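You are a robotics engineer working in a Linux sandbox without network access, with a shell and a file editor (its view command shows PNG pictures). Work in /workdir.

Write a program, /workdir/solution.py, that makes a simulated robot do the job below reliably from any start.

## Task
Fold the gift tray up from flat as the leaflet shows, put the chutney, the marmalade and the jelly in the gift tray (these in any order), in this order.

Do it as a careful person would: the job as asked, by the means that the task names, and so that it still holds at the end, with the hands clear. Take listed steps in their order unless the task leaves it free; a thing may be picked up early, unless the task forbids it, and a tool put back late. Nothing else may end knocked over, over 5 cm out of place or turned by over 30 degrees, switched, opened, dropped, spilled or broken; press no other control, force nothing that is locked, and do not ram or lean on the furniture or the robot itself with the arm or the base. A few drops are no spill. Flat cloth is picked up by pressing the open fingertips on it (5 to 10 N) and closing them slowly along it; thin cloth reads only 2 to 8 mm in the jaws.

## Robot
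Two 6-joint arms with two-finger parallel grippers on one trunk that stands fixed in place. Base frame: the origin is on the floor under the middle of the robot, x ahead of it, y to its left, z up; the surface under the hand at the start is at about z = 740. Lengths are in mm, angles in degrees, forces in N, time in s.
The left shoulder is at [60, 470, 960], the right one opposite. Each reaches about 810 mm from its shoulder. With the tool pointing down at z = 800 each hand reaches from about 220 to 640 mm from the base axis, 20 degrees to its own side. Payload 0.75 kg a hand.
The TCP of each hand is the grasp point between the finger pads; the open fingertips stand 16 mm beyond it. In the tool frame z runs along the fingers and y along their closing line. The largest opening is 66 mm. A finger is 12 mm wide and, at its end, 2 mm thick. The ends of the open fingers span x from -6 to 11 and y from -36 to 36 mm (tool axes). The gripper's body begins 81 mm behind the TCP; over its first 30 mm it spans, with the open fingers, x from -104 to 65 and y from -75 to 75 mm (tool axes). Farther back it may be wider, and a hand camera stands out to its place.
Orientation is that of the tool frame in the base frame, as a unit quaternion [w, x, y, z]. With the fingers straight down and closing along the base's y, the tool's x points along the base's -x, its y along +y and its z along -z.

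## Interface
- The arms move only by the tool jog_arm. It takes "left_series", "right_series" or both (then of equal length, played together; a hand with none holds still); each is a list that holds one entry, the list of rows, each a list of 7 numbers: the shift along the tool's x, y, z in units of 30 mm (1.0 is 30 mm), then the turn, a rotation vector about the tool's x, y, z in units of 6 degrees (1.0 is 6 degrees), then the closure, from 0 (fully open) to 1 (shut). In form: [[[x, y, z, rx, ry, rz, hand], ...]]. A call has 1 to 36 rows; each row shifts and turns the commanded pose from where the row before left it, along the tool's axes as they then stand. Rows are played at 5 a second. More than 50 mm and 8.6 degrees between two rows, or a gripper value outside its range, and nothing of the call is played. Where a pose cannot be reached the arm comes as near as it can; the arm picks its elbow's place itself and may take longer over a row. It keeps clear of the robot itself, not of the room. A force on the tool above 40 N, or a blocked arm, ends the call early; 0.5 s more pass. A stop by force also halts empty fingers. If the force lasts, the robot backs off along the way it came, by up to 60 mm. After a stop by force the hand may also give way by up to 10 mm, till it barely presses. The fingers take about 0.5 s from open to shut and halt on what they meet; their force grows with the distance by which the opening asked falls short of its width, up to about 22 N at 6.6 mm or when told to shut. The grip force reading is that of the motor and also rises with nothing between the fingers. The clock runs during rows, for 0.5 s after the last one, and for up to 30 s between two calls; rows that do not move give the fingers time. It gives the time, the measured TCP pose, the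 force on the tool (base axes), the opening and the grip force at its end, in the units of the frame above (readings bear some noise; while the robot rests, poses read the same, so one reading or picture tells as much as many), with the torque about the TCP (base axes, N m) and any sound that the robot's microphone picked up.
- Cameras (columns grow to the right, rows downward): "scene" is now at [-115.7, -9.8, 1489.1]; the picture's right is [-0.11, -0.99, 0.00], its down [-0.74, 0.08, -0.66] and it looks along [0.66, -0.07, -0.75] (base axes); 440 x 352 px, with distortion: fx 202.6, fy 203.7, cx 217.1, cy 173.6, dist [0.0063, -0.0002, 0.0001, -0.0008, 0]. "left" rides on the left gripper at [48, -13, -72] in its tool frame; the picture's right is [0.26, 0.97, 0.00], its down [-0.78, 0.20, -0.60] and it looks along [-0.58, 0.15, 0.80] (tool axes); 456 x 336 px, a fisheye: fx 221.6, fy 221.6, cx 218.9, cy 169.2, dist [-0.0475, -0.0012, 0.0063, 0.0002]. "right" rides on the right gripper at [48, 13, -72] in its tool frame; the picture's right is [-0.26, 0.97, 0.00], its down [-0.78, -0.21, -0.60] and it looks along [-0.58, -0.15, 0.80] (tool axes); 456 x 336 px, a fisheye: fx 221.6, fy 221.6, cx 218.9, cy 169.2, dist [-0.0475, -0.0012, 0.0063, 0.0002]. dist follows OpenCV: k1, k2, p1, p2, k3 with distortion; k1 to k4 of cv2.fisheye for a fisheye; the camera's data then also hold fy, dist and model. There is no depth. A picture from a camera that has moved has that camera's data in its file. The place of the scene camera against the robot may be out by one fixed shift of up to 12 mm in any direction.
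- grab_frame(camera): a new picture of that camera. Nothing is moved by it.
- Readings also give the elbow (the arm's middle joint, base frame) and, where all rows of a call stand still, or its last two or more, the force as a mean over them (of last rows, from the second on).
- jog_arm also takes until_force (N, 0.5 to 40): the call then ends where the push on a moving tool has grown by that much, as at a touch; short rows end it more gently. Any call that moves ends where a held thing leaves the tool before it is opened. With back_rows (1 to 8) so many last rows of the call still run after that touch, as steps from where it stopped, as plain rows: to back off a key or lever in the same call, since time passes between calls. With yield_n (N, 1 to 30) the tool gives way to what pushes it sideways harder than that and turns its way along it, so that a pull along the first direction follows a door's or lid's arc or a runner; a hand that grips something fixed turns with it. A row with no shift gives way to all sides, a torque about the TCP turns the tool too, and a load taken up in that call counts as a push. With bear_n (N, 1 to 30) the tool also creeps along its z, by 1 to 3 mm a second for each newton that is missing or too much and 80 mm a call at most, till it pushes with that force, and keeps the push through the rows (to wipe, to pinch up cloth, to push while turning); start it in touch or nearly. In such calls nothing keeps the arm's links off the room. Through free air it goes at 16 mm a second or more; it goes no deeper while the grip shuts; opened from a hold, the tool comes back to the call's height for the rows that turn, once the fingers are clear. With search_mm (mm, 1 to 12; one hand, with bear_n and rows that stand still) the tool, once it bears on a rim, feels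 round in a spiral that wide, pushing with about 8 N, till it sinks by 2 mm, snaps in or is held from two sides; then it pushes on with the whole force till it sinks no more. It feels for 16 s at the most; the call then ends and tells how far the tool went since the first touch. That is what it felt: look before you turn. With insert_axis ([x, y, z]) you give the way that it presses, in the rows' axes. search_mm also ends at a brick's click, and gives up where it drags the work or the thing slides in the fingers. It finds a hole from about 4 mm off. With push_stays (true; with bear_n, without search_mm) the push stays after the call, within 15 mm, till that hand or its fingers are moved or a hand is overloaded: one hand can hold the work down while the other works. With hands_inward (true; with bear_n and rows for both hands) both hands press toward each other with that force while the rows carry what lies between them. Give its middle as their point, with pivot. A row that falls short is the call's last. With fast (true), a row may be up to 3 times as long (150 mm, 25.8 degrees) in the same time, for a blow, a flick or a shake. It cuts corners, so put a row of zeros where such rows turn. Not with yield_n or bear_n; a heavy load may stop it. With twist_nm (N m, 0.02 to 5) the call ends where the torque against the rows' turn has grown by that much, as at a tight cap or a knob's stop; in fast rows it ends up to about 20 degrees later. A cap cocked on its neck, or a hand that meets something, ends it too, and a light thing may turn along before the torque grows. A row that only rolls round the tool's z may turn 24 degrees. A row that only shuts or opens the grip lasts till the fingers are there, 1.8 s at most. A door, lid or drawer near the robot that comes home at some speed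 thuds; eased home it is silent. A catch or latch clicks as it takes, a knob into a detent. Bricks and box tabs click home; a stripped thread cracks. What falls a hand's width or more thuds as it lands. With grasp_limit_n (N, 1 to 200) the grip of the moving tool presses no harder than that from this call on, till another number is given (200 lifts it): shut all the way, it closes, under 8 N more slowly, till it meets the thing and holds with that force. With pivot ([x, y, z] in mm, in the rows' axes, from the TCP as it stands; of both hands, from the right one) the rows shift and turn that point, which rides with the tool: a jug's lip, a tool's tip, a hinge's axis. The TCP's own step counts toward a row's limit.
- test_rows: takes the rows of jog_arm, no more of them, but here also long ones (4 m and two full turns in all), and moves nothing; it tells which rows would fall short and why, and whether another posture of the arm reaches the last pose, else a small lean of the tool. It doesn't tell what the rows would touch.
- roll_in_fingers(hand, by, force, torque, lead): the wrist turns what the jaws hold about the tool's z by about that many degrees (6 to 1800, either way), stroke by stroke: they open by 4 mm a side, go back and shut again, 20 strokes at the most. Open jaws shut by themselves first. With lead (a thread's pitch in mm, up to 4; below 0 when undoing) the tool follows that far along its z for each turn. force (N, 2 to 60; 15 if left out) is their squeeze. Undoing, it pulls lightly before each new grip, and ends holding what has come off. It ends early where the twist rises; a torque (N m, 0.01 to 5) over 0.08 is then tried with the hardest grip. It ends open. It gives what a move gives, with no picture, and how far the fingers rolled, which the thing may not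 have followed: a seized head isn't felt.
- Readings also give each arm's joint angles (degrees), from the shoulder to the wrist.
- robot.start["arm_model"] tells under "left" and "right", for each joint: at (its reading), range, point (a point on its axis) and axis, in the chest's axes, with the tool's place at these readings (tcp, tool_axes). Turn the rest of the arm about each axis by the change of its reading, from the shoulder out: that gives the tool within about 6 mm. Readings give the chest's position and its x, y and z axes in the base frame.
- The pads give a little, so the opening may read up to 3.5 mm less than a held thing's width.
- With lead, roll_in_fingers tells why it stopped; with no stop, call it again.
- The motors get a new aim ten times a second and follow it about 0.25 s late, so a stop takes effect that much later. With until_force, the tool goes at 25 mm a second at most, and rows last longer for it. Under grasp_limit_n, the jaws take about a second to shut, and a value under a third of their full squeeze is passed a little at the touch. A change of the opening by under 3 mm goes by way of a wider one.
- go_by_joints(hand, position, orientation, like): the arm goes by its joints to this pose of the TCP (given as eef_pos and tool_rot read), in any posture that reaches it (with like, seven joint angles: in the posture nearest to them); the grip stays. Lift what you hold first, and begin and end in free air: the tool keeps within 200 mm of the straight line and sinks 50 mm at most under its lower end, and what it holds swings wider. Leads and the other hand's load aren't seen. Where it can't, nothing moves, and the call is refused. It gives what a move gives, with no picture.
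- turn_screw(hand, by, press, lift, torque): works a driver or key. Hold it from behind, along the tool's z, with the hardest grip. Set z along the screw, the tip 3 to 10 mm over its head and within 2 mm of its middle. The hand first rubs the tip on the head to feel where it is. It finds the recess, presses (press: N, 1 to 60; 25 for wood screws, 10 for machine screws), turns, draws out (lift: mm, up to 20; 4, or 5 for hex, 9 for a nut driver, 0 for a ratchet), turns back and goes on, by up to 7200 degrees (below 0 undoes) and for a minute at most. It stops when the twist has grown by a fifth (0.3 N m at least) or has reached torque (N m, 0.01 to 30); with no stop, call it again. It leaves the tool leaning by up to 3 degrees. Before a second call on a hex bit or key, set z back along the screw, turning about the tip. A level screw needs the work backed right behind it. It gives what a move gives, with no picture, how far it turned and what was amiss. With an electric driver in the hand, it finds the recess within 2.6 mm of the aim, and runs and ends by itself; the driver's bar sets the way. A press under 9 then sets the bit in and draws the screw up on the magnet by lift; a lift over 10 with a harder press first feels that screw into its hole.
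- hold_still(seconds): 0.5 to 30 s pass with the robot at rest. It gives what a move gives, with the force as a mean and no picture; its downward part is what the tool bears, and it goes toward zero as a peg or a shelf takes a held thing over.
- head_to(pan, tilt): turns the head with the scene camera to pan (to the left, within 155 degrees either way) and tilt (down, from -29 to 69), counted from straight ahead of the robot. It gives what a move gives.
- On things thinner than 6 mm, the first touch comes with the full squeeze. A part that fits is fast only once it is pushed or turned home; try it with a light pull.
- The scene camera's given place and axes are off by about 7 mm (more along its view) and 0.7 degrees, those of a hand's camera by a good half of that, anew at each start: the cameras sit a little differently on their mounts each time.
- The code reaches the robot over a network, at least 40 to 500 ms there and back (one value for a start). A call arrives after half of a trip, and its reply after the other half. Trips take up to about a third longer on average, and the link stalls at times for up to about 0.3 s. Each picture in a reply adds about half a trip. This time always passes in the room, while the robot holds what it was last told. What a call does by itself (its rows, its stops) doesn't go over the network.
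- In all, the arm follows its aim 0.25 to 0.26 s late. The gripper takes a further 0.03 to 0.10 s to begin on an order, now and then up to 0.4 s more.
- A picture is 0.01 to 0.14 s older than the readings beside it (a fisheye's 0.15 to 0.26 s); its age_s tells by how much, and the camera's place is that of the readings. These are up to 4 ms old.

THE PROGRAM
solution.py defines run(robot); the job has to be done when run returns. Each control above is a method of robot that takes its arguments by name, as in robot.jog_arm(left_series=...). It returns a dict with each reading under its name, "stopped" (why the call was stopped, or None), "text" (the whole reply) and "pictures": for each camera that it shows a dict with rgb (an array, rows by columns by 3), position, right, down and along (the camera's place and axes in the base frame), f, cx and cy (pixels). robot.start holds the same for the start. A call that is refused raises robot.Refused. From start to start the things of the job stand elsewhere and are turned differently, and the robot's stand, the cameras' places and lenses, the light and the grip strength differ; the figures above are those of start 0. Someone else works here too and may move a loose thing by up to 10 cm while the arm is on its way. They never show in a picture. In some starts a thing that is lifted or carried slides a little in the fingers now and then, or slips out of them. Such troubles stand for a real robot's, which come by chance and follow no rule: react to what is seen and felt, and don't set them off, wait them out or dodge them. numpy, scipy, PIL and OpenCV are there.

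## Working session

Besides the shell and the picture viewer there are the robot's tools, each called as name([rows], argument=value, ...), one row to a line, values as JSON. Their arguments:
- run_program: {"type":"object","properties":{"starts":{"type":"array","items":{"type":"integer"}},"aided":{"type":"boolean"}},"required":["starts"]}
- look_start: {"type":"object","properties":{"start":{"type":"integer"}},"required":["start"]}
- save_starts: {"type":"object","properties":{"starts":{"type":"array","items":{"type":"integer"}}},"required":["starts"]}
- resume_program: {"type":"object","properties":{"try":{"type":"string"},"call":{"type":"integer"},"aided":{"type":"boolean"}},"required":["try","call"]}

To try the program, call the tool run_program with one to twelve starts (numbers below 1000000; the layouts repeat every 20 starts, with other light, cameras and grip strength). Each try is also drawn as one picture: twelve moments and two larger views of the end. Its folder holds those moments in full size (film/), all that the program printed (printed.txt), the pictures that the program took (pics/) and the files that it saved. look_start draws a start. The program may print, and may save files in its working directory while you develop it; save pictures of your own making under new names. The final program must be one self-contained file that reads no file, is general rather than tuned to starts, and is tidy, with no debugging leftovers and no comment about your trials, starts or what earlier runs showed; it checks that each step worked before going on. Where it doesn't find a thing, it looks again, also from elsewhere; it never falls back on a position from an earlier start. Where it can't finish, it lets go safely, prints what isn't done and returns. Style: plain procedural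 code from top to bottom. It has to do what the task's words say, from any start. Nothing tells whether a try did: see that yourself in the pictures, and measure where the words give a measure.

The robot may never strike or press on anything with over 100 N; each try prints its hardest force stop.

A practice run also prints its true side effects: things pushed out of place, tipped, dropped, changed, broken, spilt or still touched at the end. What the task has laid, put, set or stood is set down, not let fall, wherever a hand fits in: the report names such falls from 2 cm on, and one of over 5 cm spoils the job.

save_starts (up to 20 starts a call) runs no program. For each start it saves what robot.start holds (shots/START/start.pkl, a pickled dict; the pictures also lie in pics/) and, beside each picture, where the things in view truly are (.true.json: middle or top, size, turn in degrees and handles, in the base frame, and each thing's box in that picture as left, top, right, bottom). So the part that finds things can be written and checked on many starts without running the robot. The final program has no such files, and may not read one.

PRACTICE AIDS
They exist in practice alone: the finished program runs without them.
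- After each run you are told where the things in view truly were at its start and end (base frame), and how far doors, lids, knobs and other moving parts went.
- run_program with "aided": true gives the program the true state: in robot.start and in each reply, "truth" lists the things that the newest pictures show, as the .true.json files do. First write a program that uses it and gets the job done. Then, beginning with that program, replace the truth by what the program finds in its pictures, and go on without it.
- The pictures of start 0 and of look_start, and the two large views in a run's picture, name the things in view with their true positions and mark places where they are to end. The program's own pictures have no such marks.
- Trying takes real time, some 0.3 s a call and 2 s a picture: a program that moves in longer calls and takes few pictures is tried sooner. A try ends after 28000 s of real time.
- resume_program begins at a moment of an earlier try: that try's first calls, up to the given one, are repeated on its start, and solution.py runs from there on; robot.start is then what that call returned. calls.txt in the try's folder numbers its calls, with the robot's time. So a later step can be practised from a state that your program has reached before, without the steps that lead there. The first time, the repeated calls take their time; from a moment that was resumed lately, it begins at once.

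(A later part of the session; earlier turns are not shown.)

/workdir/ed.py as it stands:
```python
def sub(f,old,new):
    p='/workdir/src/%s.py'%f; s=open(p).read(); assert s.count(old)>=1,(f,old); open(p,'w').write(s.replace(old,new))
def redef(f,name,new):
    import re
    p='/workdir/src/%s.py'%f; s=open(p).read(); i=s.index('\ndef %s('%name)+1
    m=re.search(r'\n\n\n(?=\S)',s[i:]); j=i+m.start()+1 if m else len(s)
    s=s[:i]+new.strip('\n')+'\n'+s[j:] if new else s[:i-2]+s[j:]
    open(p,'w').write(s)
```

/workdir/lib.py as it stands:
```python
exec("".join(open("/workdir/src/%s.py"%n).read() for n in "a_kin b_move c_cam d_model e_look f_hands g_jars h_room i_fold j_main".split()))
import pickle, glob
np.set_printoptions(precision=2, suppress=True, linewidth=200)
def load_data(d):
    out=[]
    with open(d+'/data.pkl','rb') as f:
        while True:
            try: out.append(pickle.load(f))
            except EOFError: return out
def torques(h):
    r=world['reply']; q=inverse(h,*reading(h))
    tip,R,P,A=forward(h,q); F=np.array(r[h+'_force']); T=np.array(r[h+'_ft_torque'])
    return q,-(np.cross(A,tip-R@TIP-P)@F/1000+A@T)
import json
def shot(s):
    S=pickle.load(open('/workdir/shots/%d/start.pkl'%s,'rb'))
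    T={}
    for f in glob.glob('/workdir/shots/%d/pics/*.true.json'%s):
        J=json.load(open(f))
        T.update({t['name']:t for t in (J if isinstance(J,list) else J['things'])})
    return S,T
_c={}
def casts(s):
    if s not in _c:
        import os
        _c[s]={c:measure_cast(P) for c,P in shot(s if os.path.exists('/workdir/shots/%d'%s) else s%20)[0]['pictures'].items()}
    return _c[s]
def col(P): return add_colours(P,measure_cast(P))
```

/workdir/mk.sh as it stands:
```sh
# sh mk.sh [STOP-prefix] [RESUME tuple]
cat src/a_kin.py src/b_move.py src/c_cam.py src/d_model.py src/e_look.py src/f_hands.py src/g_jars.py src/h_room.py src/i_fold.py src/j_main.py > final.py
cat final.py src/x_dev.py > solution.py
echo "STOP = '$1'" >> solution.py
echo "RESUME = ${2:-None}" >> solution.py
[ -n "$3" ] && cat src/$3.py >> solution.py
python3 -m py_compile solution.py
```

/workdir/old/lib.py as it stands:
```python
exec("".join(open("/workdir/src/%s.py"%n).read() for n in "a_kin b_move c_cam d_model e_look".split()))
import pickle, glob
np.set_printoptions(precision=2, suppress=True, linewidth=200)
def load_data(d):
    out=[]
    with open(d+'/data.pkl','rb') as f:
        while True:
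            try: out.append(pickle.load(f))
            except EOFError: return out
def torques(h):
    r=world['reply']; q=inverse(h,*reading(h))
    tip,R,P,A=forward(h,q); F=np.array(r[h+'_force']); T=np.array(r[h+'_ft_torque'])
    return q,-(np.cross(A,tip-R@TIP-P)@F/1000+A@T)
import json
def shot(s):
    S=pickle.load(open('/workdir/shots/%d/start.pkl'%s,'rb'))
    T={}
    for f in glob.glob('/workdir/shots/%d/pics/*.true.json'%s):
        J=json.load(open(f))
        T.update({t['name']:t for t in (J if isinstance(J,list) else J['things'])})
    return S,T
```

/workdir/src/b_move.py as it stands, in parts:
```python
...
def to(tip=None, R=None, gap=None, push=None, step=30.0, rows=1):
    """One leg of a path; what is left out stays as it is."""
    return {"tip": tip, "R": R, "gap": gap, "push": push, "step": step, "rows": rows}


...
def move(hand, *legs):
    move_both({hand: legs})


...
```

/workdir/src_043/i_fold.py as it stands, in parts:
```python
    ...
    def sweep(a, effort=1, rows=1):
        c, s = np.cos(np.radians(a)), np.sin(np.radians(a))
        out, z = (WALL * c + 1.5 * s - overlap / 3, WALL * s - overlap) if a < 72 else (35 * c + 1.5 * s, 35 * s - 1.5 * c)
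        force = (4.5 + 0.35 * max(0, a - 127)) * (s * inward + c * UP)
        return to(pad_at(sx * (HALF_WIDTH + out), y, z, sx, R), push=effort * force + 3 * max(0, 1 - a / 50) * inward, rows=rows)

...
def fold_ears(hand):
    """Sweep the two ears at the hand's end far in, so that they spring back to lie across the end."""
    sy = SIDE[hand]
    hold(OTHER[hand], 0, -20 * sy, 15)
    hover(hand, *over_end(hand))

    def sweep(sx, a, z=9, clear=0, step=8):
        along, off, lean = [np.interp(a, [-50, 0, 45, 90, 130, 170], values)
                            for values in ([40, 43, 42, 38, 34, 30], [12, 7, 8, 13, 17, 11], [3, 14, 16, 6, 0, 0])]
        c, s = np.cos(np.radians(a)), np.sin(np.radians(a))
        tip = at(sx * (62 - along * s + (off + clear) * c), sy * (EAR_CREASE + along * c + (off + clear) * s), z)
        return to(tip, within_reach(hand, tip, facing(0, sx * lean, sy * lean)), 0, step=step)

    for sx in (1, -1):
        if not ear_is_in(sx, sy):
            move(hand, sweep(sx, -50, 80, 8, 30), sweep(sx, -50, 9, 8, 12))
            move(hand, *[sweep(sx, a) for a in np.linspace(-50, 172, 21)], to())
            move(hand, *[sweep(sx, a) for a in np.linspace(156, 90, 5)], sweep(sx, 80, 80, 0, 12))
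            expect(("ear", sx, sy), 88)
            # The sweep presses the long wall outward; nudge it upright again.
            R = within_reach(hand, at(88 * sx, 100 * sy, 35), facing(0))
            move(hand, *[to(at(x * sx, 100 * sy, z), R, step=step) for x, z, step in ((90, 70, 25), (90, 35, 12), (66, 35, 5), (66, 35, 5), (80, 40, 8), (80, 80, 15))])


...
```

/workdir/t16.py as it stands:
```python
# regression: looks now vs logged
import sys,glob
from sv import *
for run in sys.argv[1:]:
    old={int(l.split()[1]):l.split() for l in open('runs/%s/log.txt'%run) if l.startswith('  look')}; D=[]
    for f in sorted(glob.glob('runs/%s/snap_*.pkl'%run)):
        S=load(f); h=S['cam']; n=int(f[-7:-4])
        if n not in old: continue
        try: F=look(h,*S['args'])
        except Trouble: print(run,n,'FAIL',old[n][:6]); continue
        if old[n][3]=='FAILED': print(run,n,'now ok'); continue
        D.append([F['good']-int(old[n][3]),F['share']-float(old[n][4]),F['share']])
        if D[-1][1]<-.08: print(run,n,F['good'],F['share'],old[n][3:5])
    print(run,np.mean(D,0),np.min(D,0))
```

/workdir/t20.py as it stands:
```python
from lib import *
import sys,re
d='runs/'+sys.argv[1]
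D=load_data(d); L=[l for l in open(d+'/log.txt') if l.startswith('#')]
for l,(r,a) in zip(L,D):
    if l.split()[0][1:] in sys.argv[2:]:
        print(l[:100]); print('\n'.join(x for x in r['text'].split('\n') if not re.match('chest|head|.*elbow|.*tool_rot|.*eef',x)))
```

```bash
cd /workdir && grep -n -B9 -A3 "PRINT" runs/043_start109/log.txt | cut -c1-190 | head -40; echo; grep -n -B7 -A1 "PRINT" runs/043_start150/log.txt | cut -c1-190 | head -60
```

```text
179-  touch l 1.4
180-#160 hover:3 r[1 -190 85] e[1 0 0] w66 | 
181-  look 39 r 166 0.98 err[-2  0  2] dz1.7 tw [0.6 1.8] 
182-#162 fold_ears:15 r[108 -125 10] e[3 3 1] w0 | 
183-#163 fold_ears:16 r[46 -88 10] e[0 1 1] w0 | F=75 fr=172 
184-#164 fold_ears:17 r[27 -135 81] e[2 1 1] w0 | fr=90 
185-#165 fold_ears:21 r[83 -99 81] e[3 1 1] w0 | F=85 
186-#166 fold_ears:15 r[-107 -129 7] e[-1 -1 -2] w0 | 
187-#167 fold_ears:16 r[-23 -142 5] e[24 -53 -4] w0 | nr=48 @[409 17 8] !! ['stopped in row 25 (right hand): the force on the tool passed its limit at 40 N (the readings are from after th']
188:PRINT fold the right ears in: stopped in row 25 (right hand): the force on the tool passed its limit at 40 N (the readings are from after the stop); the commanded pose is now the measure
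189-#168 take_stock:5 l[11 29 4] e[0 -1 0] w0 | nr=47 
190-#169 take_stock:5 r[-22 -143 5] e[0 0 0] w0 | 
191-#170 let_go:5 r[-22 -144 6] e[1 -1 0] w66 | @[411 49 8] 
--
395-#358 set_down:4 l[-1 66 57] e[-2 1 -2] w42 | chu[388 83 797 2] 
396-#359 set_down:12 l[-1 65 50] e[-2 1 -2] w42 | chu[389 83 790 2] 
397-#360 set_down:12 l[-1 65 42] e[-2 1 -3] w42 | chu[389 83 782 2] 
398-#361 set_down:12 l[-1 65 34] e[-2 1 -3] w42 | chu[389 83 775 2] 
399-#362 set_down:12 l[0 63 33] e[-1 -1 4] w42 | 
400-#363 set_down:18 l[-1 65 86] e[-2 0 1] w66 | 
401-  jar 90 l chutney moved 0.6 err [ 1. -3.] dz1.5
402-#365 look_round:1 l[-62 425 220] e[-3 0 0] w66 r[-141 -431 222] e[-5 1 2] w66 | 
403-  survey 91 err[ 2 -1  1] edge 235 [8 1] [0 0] [12 -1] 
404:PRINT The tray is folded and holds the three jars.
405-END t=914 N=89 F=87 nr=90 nl=90 fr=90 fl=90 Ro=89 Rr=89 Ri=90 Lo=89 Lr=93 Li=86

176-#157 raise_wall:16 l[66 81 8] e[0 -1 0] w66 | F=21 
177-#158 raise_wall:17 l[6 82 31] e[13 0 14] w66 r[-7 8 3] e[-2 1 0] w0 | F=128 Lo=0 
178-#159 raise_wall:17 l[6 82 30] e[13 0 14] w66 r[-7 8 3] e[-2 1 0] w0 | 
179-#160 raise_wall:19 l[47 84 48] e[3 2 3] w66 | F=72 
180-#161 inspect:2 l[7 178 104] e[7 -12 19] w66 r[-64 -442 221] e[2 -1 1] w66 | 
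181-#162 inspect:2 l[2 191 85] e[2 1 0] w66 r[-65 -442 221] e[2 -1 1] w66 | 
182-  look 39 l 156 0.75 err[-2 -2  0] dz1.7 tw [1. 2.] N=14(14) F=70(72) fr=-35(-0) fl=-36(-0)
183:PRINT raise the far wall: not done yet
184-#164 take_stock:5 l[4 195 89] e[0 0 0] w66 | 
--
203-#182 finger_beside_edge:3 l[82 81 23] e[3 0 2] w66 | 
204-  look 44 l 74 0.88 err[1 0 2] dz3.6 tw [0.9 2.1] fr=-35(-0) fl=-36(-0)
205-#184 touch:2 l[80 82 12] e[4 1 8] w65 | 
206-#185 touch:9 l[79 82 6] e[3 1 0] w66 | 
207-  touch l 6.5
208-#186 raise_wall:16 l[39 82 36] e[1 0 -1] w66 | 
209-#187 raise_wall:17 l[7 80 40] e[13 -2 23] w66 r[-4 9 7] e[-1 3 4] w0 | F=95 @[388 -1 -1] !! ['stopped in row 19 (right hand): the force on the tool passed its limit at 40 N (the readings
210:PRINT raise the far wall: stopped in row 19 (right hand): the force on the tool passed its limit at 40 N (the readings are from after the stop); the commanded pose is now the measured on
211-#188 take_stock:5 l[8 79 40] e[2 -1 0] w66 | F=72 @[377 -3 3] 
--
273-  look 58 l 165 0.90 err[-4 -3  0] dz1.7 tw [0.9 2. ] 
274-#244 fold_ears:15 l[106 128 9] e[1 1 0] w0 | 
275-#245 fold_ears:16 l[42 88 10] e[-5 -1 1] w0 | F=80 fl=172 
276-#246 fold_ears:17 l[27 137 79] e[1 1 -1] w0 | fl=91 
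277-#247 fold_ears:21 l[82 100 78] e[2 0 -2] w0 | F=86 
278-#248 fold_ears:15 l[-106 129 8] e[-1 1 -1] w0 | 
279-#249 fold_ears:16 l[-28 150 8] e[19 61 -1] w0 | nl=33 @[384 -17 -4] !! ['stopped in row 23 (left hand): the force on the tool passed its limit at 40 N (the readings are from after the']
280:PRINT fold the left ears in: stopped in row 23 (left hand): the force on the tool passed its limit at 40 N (the readings are from after the stop); the commanded pose is now the measured 
281-#250 take_stock:5 l[-28 151 8] e[0 1 0] w0 | 
--
489-#440 set_down:12 l[-2 67 44] e[-2 1 -1] w42 | chu[389 75 781 1] 
490-#441 set_down:12 l[-1 67 37] e[-1 1 0] w42 | chu[389 74 774 1] 
491-#442 set_down:12 l[0 66 37] e[0 0 7] w42 | 
492-#443 set_down:18 l[-1 67 88] e[-1 1 2] w66 | 
493-  jar 109 l chutney moved 1.0 err [-1. -3.] dz-1.2
494-#445 look_round:1 l[-100 422 222] e[-1 0 2] w66 r[-74 -436 223] e[-2 1 3] w66 | 
495-  survey 110 err[-3 -3 -1] edge 224 [-27  -4] [-6 -3] [-5 -4] 
496:PRINT The tray is folded and holds the three jars.
497-END t=1080 N=90 F=86 nr=90 nl=90 fr=90 fl=90 Ro=89 Rr=92 Ri=87 Lo=89 Lr=91 Li=88
```

```bash
cd /workdir && grep -h "raise_wall:17" runs/04[13]_*/log.txt | cut -c1-150 | grep -E "F=" ; sed -n 160,180p runs/043_start150/log.txt | cut -c1-170; python3 t20.py 043_start150 157 159 187 | grep -E "^#|_force|torque|joint a"; ls runs/043_start150/film | head -20
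```

```text
#92 raise_wall:17 l[-7 82 26] e[0 1 8] w66 r[-8 6 2] e[-1 -3 -1] w0 | F=151 fr=-42 fl=-42 Lo=0 
#93 raise_wall:17 l[-9 81 21] e[-3 1 3] w66 r[-8 6 2] e[-1 -3 -1] w0 | F=160 fr=-75 fl=-73 
#91 raise_wall:17 l[-4 80 26] e[3 1 8] w66 r[-9 -3 3] e[-1 1 0] w0 | F=149 fr=-34 fl=-34 
#92 raise_wall:17 l[-7 80 19] e[-1 0 2] w66 r[-9 -3 3] e[-1 1 0] w0 | F=160 fr=-76 fl=-74 
#108 raise_wall:17 l[-4 81 25] e[2 0 8] w66 r[0 11 3] e[-1 -1 0] w0 | F=149 fr=-33 fl=-33 @[390 -2 1] 
#109 raise_wall:17 l[-7 81 20] e[-1 0 3] w66 r[0 11 3] e[-1 -1 0] w0 | F=159 fr=-71 fl=-71 
#92 raise_wall:17 l[-4 81 25] e[2 1 8] w66 r[-11 1 3] e[0 -1 0] w0 | F=150 fr=-40 fl=-40 
#93 raise_wall:17 l[-7 81 20] e[0 1 2] w66 r[-11 1 3] e[0 -1 0] w0 | F=160 fr=-75 fl=-72 
#110 raise_wall:17 l[-1 81 25] e[6 0 8] w66 r[-8 4 2] e[-2 -1 -1] w0 | F=148 fr=-32 fl=-32 
#111 raise_wall:17 l[-4 81 20] e[3 0 4] w66 r[-8 4 3] e[-3 -1 0] w0 | F=157 fr=-66 fl=-60 
#108 raise_wall:17 l[-4 80 24] e[3 0 7] w66 r[-16 3 2] e[-2 0 -1] w0 | F=151 fr=-41 fl=-41 Lo=0 
#109 raise_wall:17 l[-6 81 19] e[0 0 2] w66 r[-16 3 2] e[-2 0 -1] w0 | F=160 fr=-74 fl=-72 
#74 raise_wall:17 l[-1 80 30] e[6 0 12] w66 r[-1 6 3] e[0 1 0] w0 | F=140 fr=-11 fl=-11 
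#104 raise_wall:17 l[-3 81 24] e[3 0 7] w66 r[-9 0 3] e[0 0 0] w0 | F=150 fr=-36 fl=-36 
#105 raise_wall:17 l[-5 81 21] e[1 0 4] w66 r[-9 0 3] e[0 0 0] w0 | F=156 fr=-62 fl=-56 
#108 raise_wall:17 l[-4 81 26] e[2 0 8] w66 r[-4 8 3] e[-3 1 0] w0 | F=148 fr=-32 fl=-32 
#109 raise_wall:17 l[-8 81 20] e[-1 0 3] w66 r[-4 8 3] e[-3 1 0] w0 | F=159 fr=-72 fl=-72 
#94 raise_wall:17 l[-5 80 26] e[1 0 9] w66 r[-13 1 3] e[0 -1 0] w0 | F=150 fr=-39 fl=-39 
#95 raise_wall:17 l[-8 80 21] e[-2 0 3] w66 r[-13 1 3] e[0 -1 0] w0 | F=160 fr=-76 fl=-73 
#131 raise_wall:17 l[-9 77 27] e[-2 -3 10] w65 r[2 0 2] e[-2 -3 -1] w0 | F=150 fr=-39 fl=-39 Lo=0 
#132 raise_wall:17 l[-12 77 21] e[-5 -3 4] w66 r[2 0 2] e[-3 -3 -1] w0 | F=160 fr=-77 fl=-77 
#110 raise_wall:17 l[-7 80 25] e[0 0 8] w66 r[9 4 2] e[1 -1 -1] w0 | F=151 fr=-42 fl=-42 
#111 raise_wall:17 l[-10 80 20] e[-3 0 3] w66 r[9 4 2] e[1 -1 -1] w0 | F=160 fr=-76 fl=-74 
#112 raise_wall:17 l[-5 80 27] e[2 0 10] w66 r[-3 7 2] e[-1 0 -1] w0 | F=148 fr=-29 fl=-29 Lo=0 
#113 raise_wall:17 l[-8 80 21] e[-2 0 3] w66 r[-3 7 2] e[-1 0 -1] w0 | F=160 fr=-74 fl=-72 
#112 raise_wall:17 l[-4 82 26] e[3 2 9] w66 r[-3 -8 3] e[2 -2 0] w0 | F=149 fr=-33 fl=-33 Lo=0 @[412 12 3] 
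#113 raise_wall:17 l[-7 82 21] e[0 2 3] w66 r[-3 -8 3] e[2 -2 0] w0 | F=159 fr=-72 fl=-72 
#124 raise_wall:17 l[-5 79 27] e[1 -1 9] w66 r[-5 7 3] e[-2 0 0] w0 | F=150 fr=-39 fl=-39 
#125 raise_wall:17 l[-8 80 22] e[-2 0 4] w66 r[-5 7 3] e[-2 0 0] w0 | F=160 fr=-74 fl=-72 
#105 raise_wall:17 l[-2 81 25] e[5 0 7] w66 r[-11 -2 3] e[-2 0 0] w0 | F=149 fr=-33 fl=-33 Lo=0 
#106 raise_wall:17 l[-5 81 19] e[1 0 2] w66 r[-11 -2 3] e[-2 0 0] w0 | F=160 fr=-73 fl=-72 
#121 raise_wall:17 l[-3 82 25] e[3 2 8] w66 r[-6 -3 3] e[3 -1 0] w0 | F=150 fr=-38 fl=-38 
#122 raise_wall:17 l[-6 82 20] e[1 2 3] w66 r[-6 -3 3] e[3 -1 0] w0 | F=159 fr=-73 fl=-69 
#158 raise_wall:17 l[6 82 31] e[13 0 14] w66 r[-7 8 3] e[-2 1 0] w0 | F=128 Lo=0 
#187 raise_wall:17 l[7 80 40] e[13 -2 23] w66 r[-4 9 7] e[-1 3 4] w0 | F=95 @[388 -1 -1] !! ['stopped in row 19 (right hand): the force on the tool pa
#210 raise_wall:17 l[-9 79 23] e[-2 -2 5] w66 r[-5 8 3] e[1 1 0] w0 | F=155 fr=-57 fl=-57 
#151 raise_wall:17 l[-5 84 24] e[2 4 7] w66 r[6 1 2] e[4 -1 -1] w0 | F=152 fr=-43 fl=-43 Lo=0 
#152 raise_wall:17 l[-7 84 20] e[-1 4 2] w66 r[6 1 2] e[4 -1 -1] w0 | F=160 fr=-75 fl=-71 
== raise the far wall call 143 t=321
#144 look_round:1 l[-150 413 222] e[1 0 2] w66 r[-46 -441 223] e[4 0 3] w66 | 
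  survey 35 err[-2 -2 -1] edge 224 [ 1 -2] [-3 -4] [-3 -2] 
#146 hover:3 r[-2 2 74] e[0 -1 -1] w66 | 
  look 36 r 114 0.99 err[-1  4 -1] dz2.8 tw [0.4 1.2] 
#148 hold:4 r[-1 4 16] e[1 1 1] w0 | 
#149 touch:2 r[-2 6 4] e[0 3 3] w0 | 
#150 touch:9 r[-2 5 3] e[0 2 0] w0 | 
  touch r 1.1
#151 hover:3 l[72 80 74] e[1 -1 -1] w66 | 
  look 37 l 125 0.98 err[ 1 -1  1] dz2.3 tw [1.  2.2] 
#153 finger_beside_edge:3 l[82 81 23] e[2 -1 3] w66 | 
  look 38 l 112 0.97 err[1 0 1] dz2.9 tw [0.9 2.2] 
#155 touch:2 l[80 82 11] e[4 0 8] w65 | 
#156 touch:9 l[80 82 6] e[3 1 1] w66 | 
  touch l 6.0
#157 raise_wall:16 l[66 81 8] e[0 -1 0] w66 | F=21 
#158 raise_wall:17 l[6 82 31] e[13 0 14] w66 r[-7 8 3] e[-2 1 0] w0 | F=128 Lo=0 
#159 raise_wall:17 l[6 82 30] e[13 0 14] w66 r[-7 8 3] e[-2 1 0] w0 | 
#160 raise_wall:19 l[47 84 48] e[3 2 3] w66 | F=72 
#161 inspect:2 l[7 178 104] e[7 -12 19] w66 r[-64 -442 221] e[2 -1 1] w66 | 
#157 raise_wall:16 l[66 81 8] e[0 -1 0] w66 | F=21 
left_force: [7.4, -1.9, -2.9]
left_ft_torque: [-0.11, -0.15, 0.17]
left_finger_force: 0.3
left_joint angles: [31.9, 55.2, 0.0, 64.4, 35.4, 60.2, 95.2]
right_force: [4.8, 6.0, 20.6]
right_ft_torque: [0.25, -0.04, -0.07]
right_finger_force: 22.3
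right_joint angles: [47.0, 49.7, 0.0, 78.2, 40.1, 34.5, 14.1]
#159 raise_wall:17 l[6 82 30] e[13 0 14] w66 r[-7 8 3] e[-2 1 0] w0 | 
left_force: [12.2, -0.1, 24.8]
left_ft_torque: [-0.13, -0.65, 0.07]
left_finger_force: 0.1
left_joint angles: [35.0, 42.0, 0.0, 86.7, 41.0, 49.3, 89.4]
right_force: [4.2, 9.0, 23.4]
right_ft_torque: [-0.16, -0.4, -0.48]
right_finger_force: 22.0
right_joint angles: [47.0, 49.6, 0.0, 78.4, 40.1, 34.5, 14.3]
#187 raise_wall:17 l[7 80 40] e[13 -2 23] w66 r[-4 9 7] e[-1 3 4] w0 | F=95 @[388 -1 -1] !! ['stoppe
left_force: [-4.4, 3.3, 0.2]
left_ft_torque: [-0.08, -0.13, 0.03]
left_finger_force: 0.0
left_joint angles: [36.4, 41.5, 0.0, 84.3, 36.3, 52.1, 95.6]
right_force: [-2.5, -3.3, 2.2]
right_ft_torque: [0.06, -0.1, 0.01]
right_finger_force: 0.2
right_joint angles: [47.0, 49.0, 0.0, 78.7, 39.8, 34.8, 14.5]
00_0s.png
01_42s.png
02_85s.png
03_173s.png
04_261s.png
05_386s.png
06_498s.png
07_605s.png
08_694s.png
09_874s.png
10_988s.png
11_1080s.png
```

```bash
cd /workdir && cat t24.py; python3 t24.py; cat dry.py
```

```text
from dry import *
import lib
def cloud(h,tip,R):
    g=np.mgrid[-104:66:13,-75:76:12.5,-111:-80:10].reshape(3,-1).T
    cross=g[(abs(g[:,0])<28)|(abs(g[:,1])<28)]
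    cam=np.mgrid[-18:19:9,-18:19:9,-30:1:10].reshape(3,-1).T+[55,-13*SIDE[h],-72]
    return [(p-TIP)@R.T+tip for p in (g,np.r_[cross,cam])]
from scipy.spatial import cKDTree
def sep(P):
    a,b=cloud('left',*P['left']),cloud('right',*P['right'])
    return [cKDTree(x).query(y)[0].min() for x,y in zip(a,b)]
out=[]
def mb2(paths):
    W={h:waypoints(h,l) for h,l in paths.items()}
    for i in range(max(map(len,W.values()))):
        for h,w in W.items(): aim_for(h,*w[min(i,len(w)-1)])
        if np.linalg.norm(arms['left']['goal'][0]-arms['right']['goal'][0])<260: out.append(sep({h:arms[h]['goal'] for h in HANDS}))
lib.move_both=mb2
if __name__=='__main__':
  for n in 'LF LN RF RN earl roll'.split():
    out.clear(); go(395,5,0,steps[n]); o=np.array(out); print(n,o.min(0),o[::4,1].round().astype(int))
LF [24.5 32.7] [166 102  69  56  44  38  36  36  33  33  33  34  38  44  50  58  62  64  68  73  68  63  59  49  46]
LN [ 0.89 45.31] [172 130  90  69  58  54  50  51  49  46  46  46  45  46  50  53  57  62  66  71  78  87  78  69  63  57  51  52]
RF [44.86 34.1 ] [190 129  89  78  65  63  62  62  61  57  55  52  45  41  40  38  36  34  34  34  41]
RN [23.46 19.54] [185 104  91  71  65  61  60  60  57  61  61  49  39  34  30  26  22  20  20  31]
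earl [18.44 18.44] [126 103  92 109 104 105  97  88  97 114 123 118  97  57  29  18  31  57  74 100  59  44  36  56  66 101  86  87 106 120 121 115  76  39  21  23  43  70  85  68  48  35  42]
roll [23.13 23.13] [128  90  92 106 140 148 158 153 153 153 149 142 134 126 141 131 120 108  94  78  62  48  36  26  23  25  31  32  32  32  30  25  31  32  32  32  30  25  31  32  32  32  30  26  42]
import lib,sys
from lib import *
rec=[]
def mb(paths):
    for h,legs in paths.items():
        for tip,R,gap,push in waypoints(h,legs):
            aim=aim_for(h,tip,R,gap,push); t,Rc=forward(h,aim)[:2]
            rec.append((h,spare_reach(h,tip,R),aim[1],tip[2]-TABLE+(GRIPPER_BODY@R[2]).min(),aim[4],np.degrees(np.arccos(-R[2,2]))))
lib.move_both=mb; lib.look=lambda *a,**k:None; lib.true_pose=lambda h:arms[h]['goal']; lib.settle=lambda *a,**k:None
def go(x,y,yaw,f):
    world.update(origin=vec(x,y,TABLE),axes=rot('z',yaw),angles=np.zeros(12),clicks=0,seated=set())
    for h in HANDS:
        g=(vec(300,430*SIDE[h],960),DOWN)
        arms[h]=dict(bias=np.zeros(6),gap=66,shift=np.zeros(3),twist=np.eye(3),goal=g,q=inverse(h,*g),way=np.zeros(6),push=np.zeros(3))
    rec.clear(); f(); out=[]
    for h in HANDS:
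        A=np.array([r[1:] for r in rec if r[0]==h] or [[99,0,99,99,0]])
        out.append([A[:,0].min(),A[:,1].max(),A[:,2].min(),A[:,3].min(),A[:,4].max()])
    return np.array(out)
steps={'LF':lambda:loosen_wall(1),'LN':lambda:loosen_wall(-1),'RF':lambda:raise_wall(1),'RN':lambda:raise_wall(-1)}
for h in HANDS:
    for n,f in (('ear',fold_ears),('loo',loosen_end),('rol',roll_end),('sea',seat_end)): steps[n+h[0]]=lambda f=f,h=h:f(h)
if __name__=='__main__':
  for x,y in eval(sys.argv[1]):
    print('==',x,y,' per hand: spare q1 body pitch lean')
    for n,f in steps.items():
        if len(sys.argv)>2 and n not in sys.argv[2:]: continue
        o=go(x,y,0,f)
        if len(sys.argv)>2 or o[:,0].min()<16 or o[:,2].min()<12 or o[:,3].min()<8: print(n,*[' '.join('%3d'%v for v in r)+' |' for r in o])
```

View /workdir/runs/043_start150/film/05_386s.png

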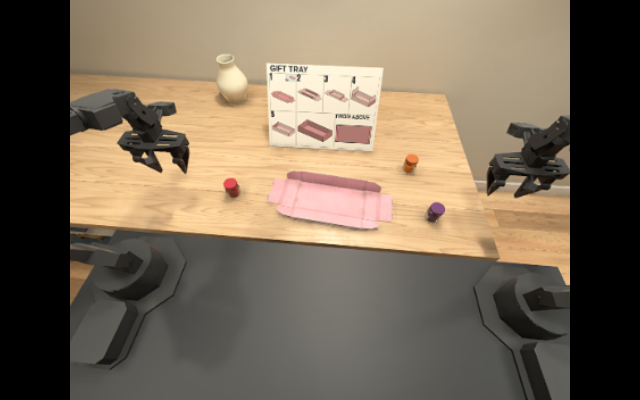

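```bash
cd /workdir && python3 - <<'E'
from ed import *
sub('i_fold','def sweep(sx, a, z=9, clear=0, step=8):','def sweep(sx, a, z=13, clear=0, step=8):')
sub('i_fold','sweep(sx, -50, 9, 8, 12))','sweep(sx, -50, 14, 8, 12))')
sub('i_fold','move(hand, *[sweep(sx, a) for a in np.linspace(-50, 172, 21)], to())','move(hand, *[sweep(sx, a, np.interp(a, [45, 120], [14, 10])) for a in np.linspace(-50, 172, 21)], to())')
E
grep -B22 -A3 "PRINT roll" runs/043_start145/log.txt | cut -c1-170; echo; grep -B9 -A1 "PRINT loosen" runs/043_start146/log.txt | cut -c1-170
```

```text
  look 56 r 183 0.95 err[  5 -10  -1] dz3.9 tw [3.1 1. ] 
#233 roll_end:17 r[2 -245 12] e[2 -6 -2] w20 | 
#234 touch:2 r[2 -246 4] e[2 -7 6] w19 | 
#235 touch:9 r[9 -240 4] e[9 -2 4] w20 | 
  touch r 4.2
#236 roll_end:28 r[0 -148 81] e[0 -39 69] w66 | Ro=9 Rr=6 Ri=5 @[414 12 2] 
#237 roll_end:28 r[-1 -114 5] e[-1 -6 -7] w28 | 
#238 roll_end:31 r[4 -119 31] e[4 -1 5] w9 | 
#239 roll_end:32 r[1 -122 27] e[1 -5 1] w7 | fr=83 
#240 roll_end:33 r[6 -129 4] e[6 -11 -8] w6 | N=92 nr=83 fr=74 Ro=4 
#241 roll_end:35 r[2 -110 12] e[2 0 0] w28 | fr=81 Ro=8 
#242 roll_end:31 r[3 -119 30] e[3 -1 4] w9 | nr=84 fr=84 
#243 roll_end:32 r[1 -121 24] e[1 -3 -2] w4 | nr=83 
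#244 roll_end:33 r[-3 -126 3] e[-3 -8 -9] w4 | nr=77 fr=79 Ro=0 
#245 roll_end:35 r[1 -110 13] e[1 0 1] w28 | nr=80 fr=81 Ro=7 
#246 roll_end:31 r[2 -118 31] e[2 -1 5] w10 | nr=83 fr=83 
#247 roll_end:32 r[1 -123 23] e[1 -5 -3] w3 | nr=80 fr=80 
#248 roll_end:33 r[-1 -126 2] e[-1 -8 -10] w3 | F=86 nr=77 fr=78 Ro=0 
#249 roll_end:35 r[3 -109 12] e[3 1 0] w28 | F=84 nr=81 fr=81 Ro=7 
#250 roll_end:38 r[2 -116 61] e[2 -2 1] w28 | 
#251 inspect:2 l[-113 433 222] e[0 1 2] w66 r[1 -193 84] e[1 -3 -1] w66 | 
  look 57 r 237 0.94 err[ 6 -8 -1] dz4.3 tw [3.3 0.6] Ro=9(7) Rr=4(6) Ri=0(5)
PRINT roll the right end in: not done yet
#253 take_stock:5 l[-116 429 222] e[-1 1 0] w66 | 
#254 let_go:5 l[-116 429 223] e[-1 1 0] w66 | 
#255 take_stock:5 r[1 -197 88] e[0 0 0] w66 | 

#188 look_round:1 l[-64 431 220] e[-1 0 0] w66 r[-141 -425 220] e[0 1 0] w66 | 
  survey 45 err[ 5  2 -1] edge 232 [7 5] [1 1] [-2  1] 
#190 hover:3 l[-36 131 91] e[-1 1 1] w66 | 
  look 46 l 173 0.98 err[ 1 -6 -1] dz1.3 tw [-1.7  2.9] 
#192 loosen_end:5 l[-61 78 9] e[-1 0 2] w2 | N=89 @[395 5 6] 
#193 loosen_end:11 l[-61 98 46] e[-2 0 2] w2 | N=86 nl=85 Lo=7 @[409 27 6] 
#194 loosen_end:12 l[-63 72 66] e[0 -2 1] w30 | @[405 9 10] 
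#195 inspect:2 l[1 191 87] e[1 1 2] w66 r[-138 -418 219] e[-2 0 -1] w66 | 
  look 47 l 161 0.91 err[-2 -4 -1] dz2.0 tw [-1.8  2.8] Lo=7(6)
PRINT loosen the left end: not done yet
#197 take_stock:5 l[7 186 87] e[-1 1 -1] w66 | 
```

```bash
cd /workdir && (python3 t16.py 043_start154 040_start123 040_start137 > r1.txt 2>&1 &  python3 t16.py 043_start145 041_start101 043_start150 > r2.txt 2>&1; wait); cat r1.txt r2.txt | cut -c1-150 | tail -40; python3 t2.py | tail -8 | cut -c1-200; sh mk.sh ""
```

```text
043_start154 90 105 0.813953488372093 ['167', '0.90']
043_start154 94 102 0.7786259541984732 ['185', '0.90']
043_start154 111 97 0.7950819672131147 ['177', '0.92']
043_start154 117 FAIL ['look', '117', 'l', '70', '0.62', 'err[']
043_start154 119 104 0.8125 ['173', '0.92']
043_start154 123 103 0.8306451612903226 ['179', '0.93']
043_start154 [-13.64  -0.01   0.87] [-83.    -0.12   0.61]
040_start123 76 now ok
040_start123 80 now ok
040_start123 [8.86 0.   0.95] [-7.   -0.04  0.74]
040_start137 28 FAIL ['look', '28', 'left', 'FAILED']
040_start137 [0.76 0.   0.94] [-11.    -0.01   0.68]
043_start145 [1.17 0.   0.95] [-3.   -0.02  0.86]
041_start101 [1.31 0.01 0.95] [-5.   -0.01  0.85]
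043_start150 [0.96 0.   0.93] [-15.    -0.02   0.69]
 3 tray [-6. 10.] 0.1 edge 227 | [-16.  16.] 0.48 (0.00) | [-4. -8.] 0.88 (0.02) | [-7.  8.] 0.84 (0.09)
 6 tray [ -0. -14.] -0.2 edge 227 | [-8.  9.] 0.78 (0.02) | [-5. -7.] 0.88 (0.00) | [-42.  17.] 0.72 (0.13)
119 tray [-8.  6.] 0.0 edge 274 | [-9.  8.] 0.79 (0.01) | [-16.   9.] 0.04 (0.00) | [-8. 13.] 0.86 (0.21)
123 tray [-9. -9.] 0.3 edge 223 | [ 50. 473.] 0.04 (0.03) | [ -7. -10.] 0.84 (0.14) | [-4.  6.] 0.79 (0.28)
128 tray [9. 2.] 0.1 edge 234 | [-7.  2.] 0.80 (0.00) | [-6. -5.] 0.87 (0.02) | [-39.  22.] 0.68 (0.46)
```

run_program(starts=[156,160,161,162,166,172,173,174,175,177,178,179], aided=true)

```text
start 156: the program ran to its end; ended at 1231 s after 482 calls; force stops 5, the hardest at 44 N; side effects: none; picture: runs/044_start156/film.png
truly, at the start (base frame, mm): gift tray middle [479.0, -100.0, 741.0], turned -90.0 degrees; chutney middle [476.0, 433.0, 771.0], turned 82.0 degrees; gift tray inside top [483.0, -100.0, 743.0], turned -90.0 degrees; marmalade middle [663.0, -235.0, 771.0], turned 56.0 degrees; jelly middle [519.0, -344.0, 771.0], turned 169.0 degrees; gift tray left front ear middle [399.0, 43.0, 741.0], turned to -0.0 degrees (shut 90.0, open 0.0); gift tray right front ear middle [398.0, -243.0, 741.0], turned to 0.0 degrees (shut 90.0, open 0.0); gift tray left inner wall middle [480.0, 94.0, 741.0], turned to -0.0 degrees (shut 90.0, open 0.0); gift tray left wall top middle [479.0, 69.0, 741.0], turned to -0.0 degrees (shut 90.0, open 0.0); gift tray left outer wall middle [479.0, 43.0, 741.0], turned to 0.0 degrees (shut 90.0, open 0.0); gift tray front wall middle [397.0, -100.0, 741.0], turned to -0.0 degrees (shut 90.0, open 0.0); gift tray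 right outer wall middle [478.0, -244.0, 741.0], turned to 0.0 degrees (shut 90.0, open 0.0); gift tray right wall top middle [478.0, -270.0, 741.0], turned to -0.0 degrees (shut 90.0, open 0.0); gift tray right inner wall middle [478.0, -295.0, 741.0], turned to -0.0 degrees (shut 90.0, open 0.0); gift tray left back ear middle [560.0, 42.0, 741.0], turned to 0.0 degrees (shut 90.0, open 0.0); gift tray right back ear middle [558.0, -244.0, 741.0], turned to -0.0 degrees (shut 90.0, open 0.0)
truly, at the end (base frame, mm): gift tray middle [419.0, 52.0, 741.0], turned -85.0 degrees; chutney middle [476.0, 433.0, 771.0], turned 82.0 degrees; gift tray inside top [423.0, 53.0, 743.0], turned -85.0 degrees; marmalade middle [663.0, -235.0, 771.0], turned 56.0 degrees; jelly middle [612.0, -343.0, 771.0], turned 166.0 degrees; gift tray right inner wall middle [431.0, -80.0, 800.0], turned to 21.4 degrees (shut 90.0, open 0.0); gift tray right wall top middle [433.0, -95.0, 780.0], turned to 57.1 degrees (shut 90.0, open 0.0); gift tray right back ear middle [464.0, -61.0, 764.0], turned to 90.1 degrees (shut 90.0, open 0.0); gift tray right outer wall middle [431.0, -82.0, 759.0], turned to 51.2 degrees (shut 90.0, open 0.0); gift tray right front ear middle [396.0, -69.0, 763.0], turned to 86.9 degrees (shut 90.0, open 0.0); gift tray back wall middle [479.0, 58.0, 764.0], turned to 86.5 degrees (shut 90.0, open 0.0); gift tray front wall middle [360.0, 47.0, 764.0], turned to 89.6 degrees (shut 90.0, open 0.0); gift tray left wall top middle [408.0, 170.0, 786.0], turned to 94.1 degrees (shut 90.0, open 0.0); gift tray left inner wall middle [409.0, 166.0, 764.0], turned to 85.0 degrees (shut 90.0, open 0.0); gift tray left back ear middle [443.0, 173.0, 764.0], turned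 to 89.5 degrees (shut 90.0, open 0.0); gift tray left outer wall middle [408.0, 173.0, 764.0], turned to 89.4 degrees (shut 90.0, open 0.0)
truly, parts that move: gift tray left front ear turns from 90 (shut) to 0 (open) degrees: -0 at the start, -76.4 to 165.9 on the way, 89.5 at the end; gift tray right front ear turns from 90 (shut) to 0 (open) degrees: 0 at the start, -76.4 to 167.4 on the way, 86.9 at the end; gift tray left inner wall turns from 90 (shut) to 0 (open) degrees: -0 at the start, -0 to 110 on the way, 85 at the end; gift tray left wall top turns from 90 (shut) to 0 (open) degrees: -0 at the start, -0.1 to 98.1 on the way, 94.1 at the end; gift tray left outer wall turns from 90 (shut) to 0 (open) degrees: 0 at the start, 0 to 90.6 on the way, 89.4 at the end; gift tray front wall turns from 90 (shut) to 0 (open) degrees: -0 at the start, -0 to 160.3 on the way, 89.6 at the end; gift tray right outer wall turns from 90 (shut) to 0 (open) degrees: 0 at the start, 0 to 90.7 on the way, 51.2 at the end; gift tray right wall top turns from 90 (shut) to 0 (open) degrees: -0 at the start, -1.9 to 95.7 on the way, 57.1 at the end
loosen the far wall: not done yet
loosen the far wall: not done yet
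roll the right end in: not done yet
roll the right end in: stopped in row 5 (right hand): the force on the tool passed its limit at 40 N (the read
roll the right end in: stopped in row 6 (right hand): the force on the tool passed its limit at 44 N (the read
roll the right end in: stopped in row 9 (right hand): the force on the tool passed its limit at 42 N (the read
roll the right end in: stopped in row 10 (right hand): the force on the tool passed its limit at 41 N (the rea
roll the right end in: stopped in row 24 (right hand): the force on the tool passed its limit at 40 N (the rea
Stopped: could not roll the right end in. Not done: folding the tray, putting the chutney in, putting the marm

start 160: the program ran to its end; ended at 892 s after 335 calls; force stops 0; side effects: none; picture: runs/044_start160/film.png
truly, at the start (base frame, mm): gift tray middle [491.0, -93.0, 741.0], turned 85.0 degrees; chutney middle [351.0, 295.0, 771.0], turned 95.0 degrees; gift tray inside top [487.0, -92.0, 743.0], turned 85.0 degrees; marmalade middle [350.0, -330.0, 771.0], turned 153.0 degrees; jelly middle [350.0, -498.0, 771.0], turned 42.0 degrees; gift tray left inner wall middle [475.0, -287.0, 741.0], turned to -0.0 degrees (shut 90.0, open 0.0); gift tray left back ear middle [399.0, -229.0, 741.0], turned to 0.0 degrees (shut 90.0, open 0.0); gift tray left wall top middle [477.0, -262.0, 741.0], turned to -0.0 degrees (shut 90.0, open 0.0); gift tray left outer wall middle [479.0, -236.0, 741.0], turned to 0.0 degrees (shut 90.0, open 0.0); gift tray right back ear middle [422.0, 56.0, 741.0], turned to -0.0 degrees (shut 90.0, open 0.0); gift tray back wall middle [409.0, -86.0, 741.0], turned to -0.0 degrees (shut 90.0, open 0.0); gift tray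 left front ear middle [560.0, -242.0, 741.0], turned to -0.0 degrees (shut 90.0, open 0.0); gift tray right outer wall middle [502.0, 50.0, 741.0], turned to 0.0 degrees (shut 90.0, open 0.0); gift tray right wall top middle [504.0, 76.0, 741.0], turned to -0.0 degrees (shut 90.0, open 0.0); gift tray right inner wall middle [506.0, 101.0, 741.0], turned to -0.0 degrees (shut 90.0, open 0.0); gift tray right front ear middle [582.0, 43.0, 741.0], turned to 0.0 degrees (shut 90.0, open 0.0)
truly, at the end (base frame, mm): gift tray middle [405.0, -3.0, 741.0], turned 87.0 degrees; chutney middle [410.0, 64.0, 774.0], turned 81.0 degrees; gift tray inside top [401.0, -3.0, 743.0], turned 87.0 degrees; marmalade middle [409.0, -5.0, 774.0], turned -149.0 degrees; jelly middle [404.0, -70.0, 774.0], turned 96.0 degrees; gift tray left wall top middle [398.0, -121.0, 786.0], turned to 90.0 degrees (shut 90.0, open 0.0); gift tray left outer wall middle [398.0, -124.0, 764.0], turned to 89.3 degrees (shut 90.0, open 0.0); gift tray right wall top middle [411.0, 114.0, 787.0], turned to 88.3 degrees (shut 90.0, open 0.0); gift tray left inner wall middle [398.0, -117.0, 764.0], turned to 89.1 degrees (shut 90.0, open 0.0); gift tray right back ear middle [377.0, 116.0, 763.0], turned to 89.5 degrees (shut 90.0, open 0.0); gift tray left front ear middle [433.0, -123.0, 764.0], turned to 89.5 degrees (shut 90.0, open 0.0); gift tray right outer wall middle [411.0, 118.0, 764.0], turned to 89.3 degrees (shut 90.0, open 0.0); gift tray right inner wall middle [411.0, 110.0, 765.0], turned to 90.8 degrees (shut 90.0, open 0.0); gift tray right front ear middle [446.0, 112.0, 764.0], turned to 89.5 degrees (shut 90.0, open 0.0)
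truly, parts that move: gift tray left inner wall turns from 90 (shut) to 0 (open) degrees: -0 at the start, -0 to 108.8 on the way, 89.1 at the end; gift tray left back ear turns from 90 (shut) to 0 (open) degrees: 0 at the start, -76.8 to 165.2 on the way, 89.5 at the end; gift tray left wall top turns from 90 (shut) to 0 (open) degrees: -0 at the start, -0.1 to 97.9 on the way, 90 at the end; gift tray left outer wall turns from 90 (shut) to 0 (open) degrees: 0 at the start, 0 to 89.8 on the way, 89.3 at the end; gift tray right back ear turns from 90 (shut) to 0 (open) degrees: -0 at the start, -76.8 to 168.1 on the way, 89.5 at the end; gift tray back wall turns from 90 (shut) to 0 (open) degrees: -0 at the start, -0 to 160.4 on the way, 88.7 at the end; gift tray left front ear turns from 90 (shut) to 0 (open) degrees: -0 at the start, -23.9 to 172 on the way, 89.5 at the end; gift tray right outer wall turns from 90 (shut) to 0 (open) degrees: 0 at the start, 0 to 90.4 on the way, 89.3 at the end
loosen the left end: not done yet
The tray is folded and holds the three jars.

start 161: the program ran to its end; ended at 928 s after 376 calls; force stops 2, the hardest at 40 N; side effects: none; picture: runs/044_start161/film.png
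truly, at the start (base frame, mm): gift tray middle [450.0, -56.0, 741.0], turned -52.0 degrees; chutney middle [508.0, 376.0, 771.0], turned -123.0 degrees; gift tray inside top [454.0, -54.0, 743.0], turned -52.0 degrees; marmalade middle [412.0, -390.0, 771.0], turned 8.0 degrees; jelly middle [584.0, -380.0, 771.0], turned -107.0 degrees; gift tray left front ear middle [299.0, 7.0, 741.0], turned to -0.0 degrees (shut 90.0, open 0.0); gift tray left wall top middle [346.0, 78.0, 741.0], turned to -0.0 degrees (shut 90.0, open 0.0); gift tray left outer wall middle [362.0, 57.0, 741.0], turned to 0.0 degrees (shut 90.0, open 0.0); gift tray left inner wall middle [331.0, 98.0, 741.0], turned to -0.0 degrees (shut 90.0, open 0.0); gift tray front wall middle [386.0, -106.0, 741.0], turned to -0.0 degrees (shut 90.0, open 0.0); gift tray right front ear middle [475.0, -218.0, 741.0], turned to 0.0 degrees (shut 90.0, open 0.0); gift tray left back ear middle [426.0, 106.0, 741.0], turned to 0.0 degrees (shut 90.0, open 0.0); gift tray right outer wall middle [539.0, -169.0, 741.0], turned to 0.0 degrees (shut 90.0, open 0.0); gift tray right wall top middle [555.0, -190.0, 741.0], turned to -0.0 degrees (shut 90.0, open 0.0); gift tray right inner wall middle [570.0, -210.0, 741.0], turned to -0.0 degrees (shut 90.0, open 0.0); gift tray back wall middle [515.0, -6.0, 741.0], turned to -0.0 degrees (shut 90.0, open 0.0)
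truly, at the end (base frame, mm): gift tray middle [388.0, -2.0, 741.0], turned -88.0 degrees; chutney middle [387.0, 67.0, 774.0], turned -161.0 degrees; gift tray inside top [392.0, -2.0, 743.0], turned -88.0 degrees; marmalade middle [393.0, -67.0, 774.0], turned 45.0 degrees; jelly middle [388.0, -1.0, 774.0], turned -62.0 degrees; gift tray right wall top middle [391.0, -120.0, 787.0], turned to 88.6 degrees (shut 90.0, open 0.0); gift tray left wall top middle [384.0, 116.0, 786.0], turned to 90.3 degrees (shut 90.0, open 0.0); gift tray right outer wall middle [391.0, -123.0, 764.0], turned to 89.3 degrees (shut 90.0, open 0.0); gift tray left front ear middle [351.0, 114.0, 763.0], turned to 89.5 degrees (shut 90.0, open 0.0); gift tray left outer wall middle [384.0, 119.0, 764.0], turned to 89.3 degrees (shut 90.0, open 0.0); gift tray right inner wall middle [391.0, -116.0, 765.0], turned to 90.5 degrees (shut 90.0, open 0.0); gift tray left inner wall middle [384.0, 112.0, 764.0], turned to 88.8 degrees (shut 90.0, open 0.0); gift tray right back ear middle [426.0, -119.0, 764.0], turned to 89.5 degrees (shut 90.0, open 0.0); gift tray left back ear middle [419.0, 116.0, 764.0], turned to 89.5 degrees (shut 90.0, open 0.0)
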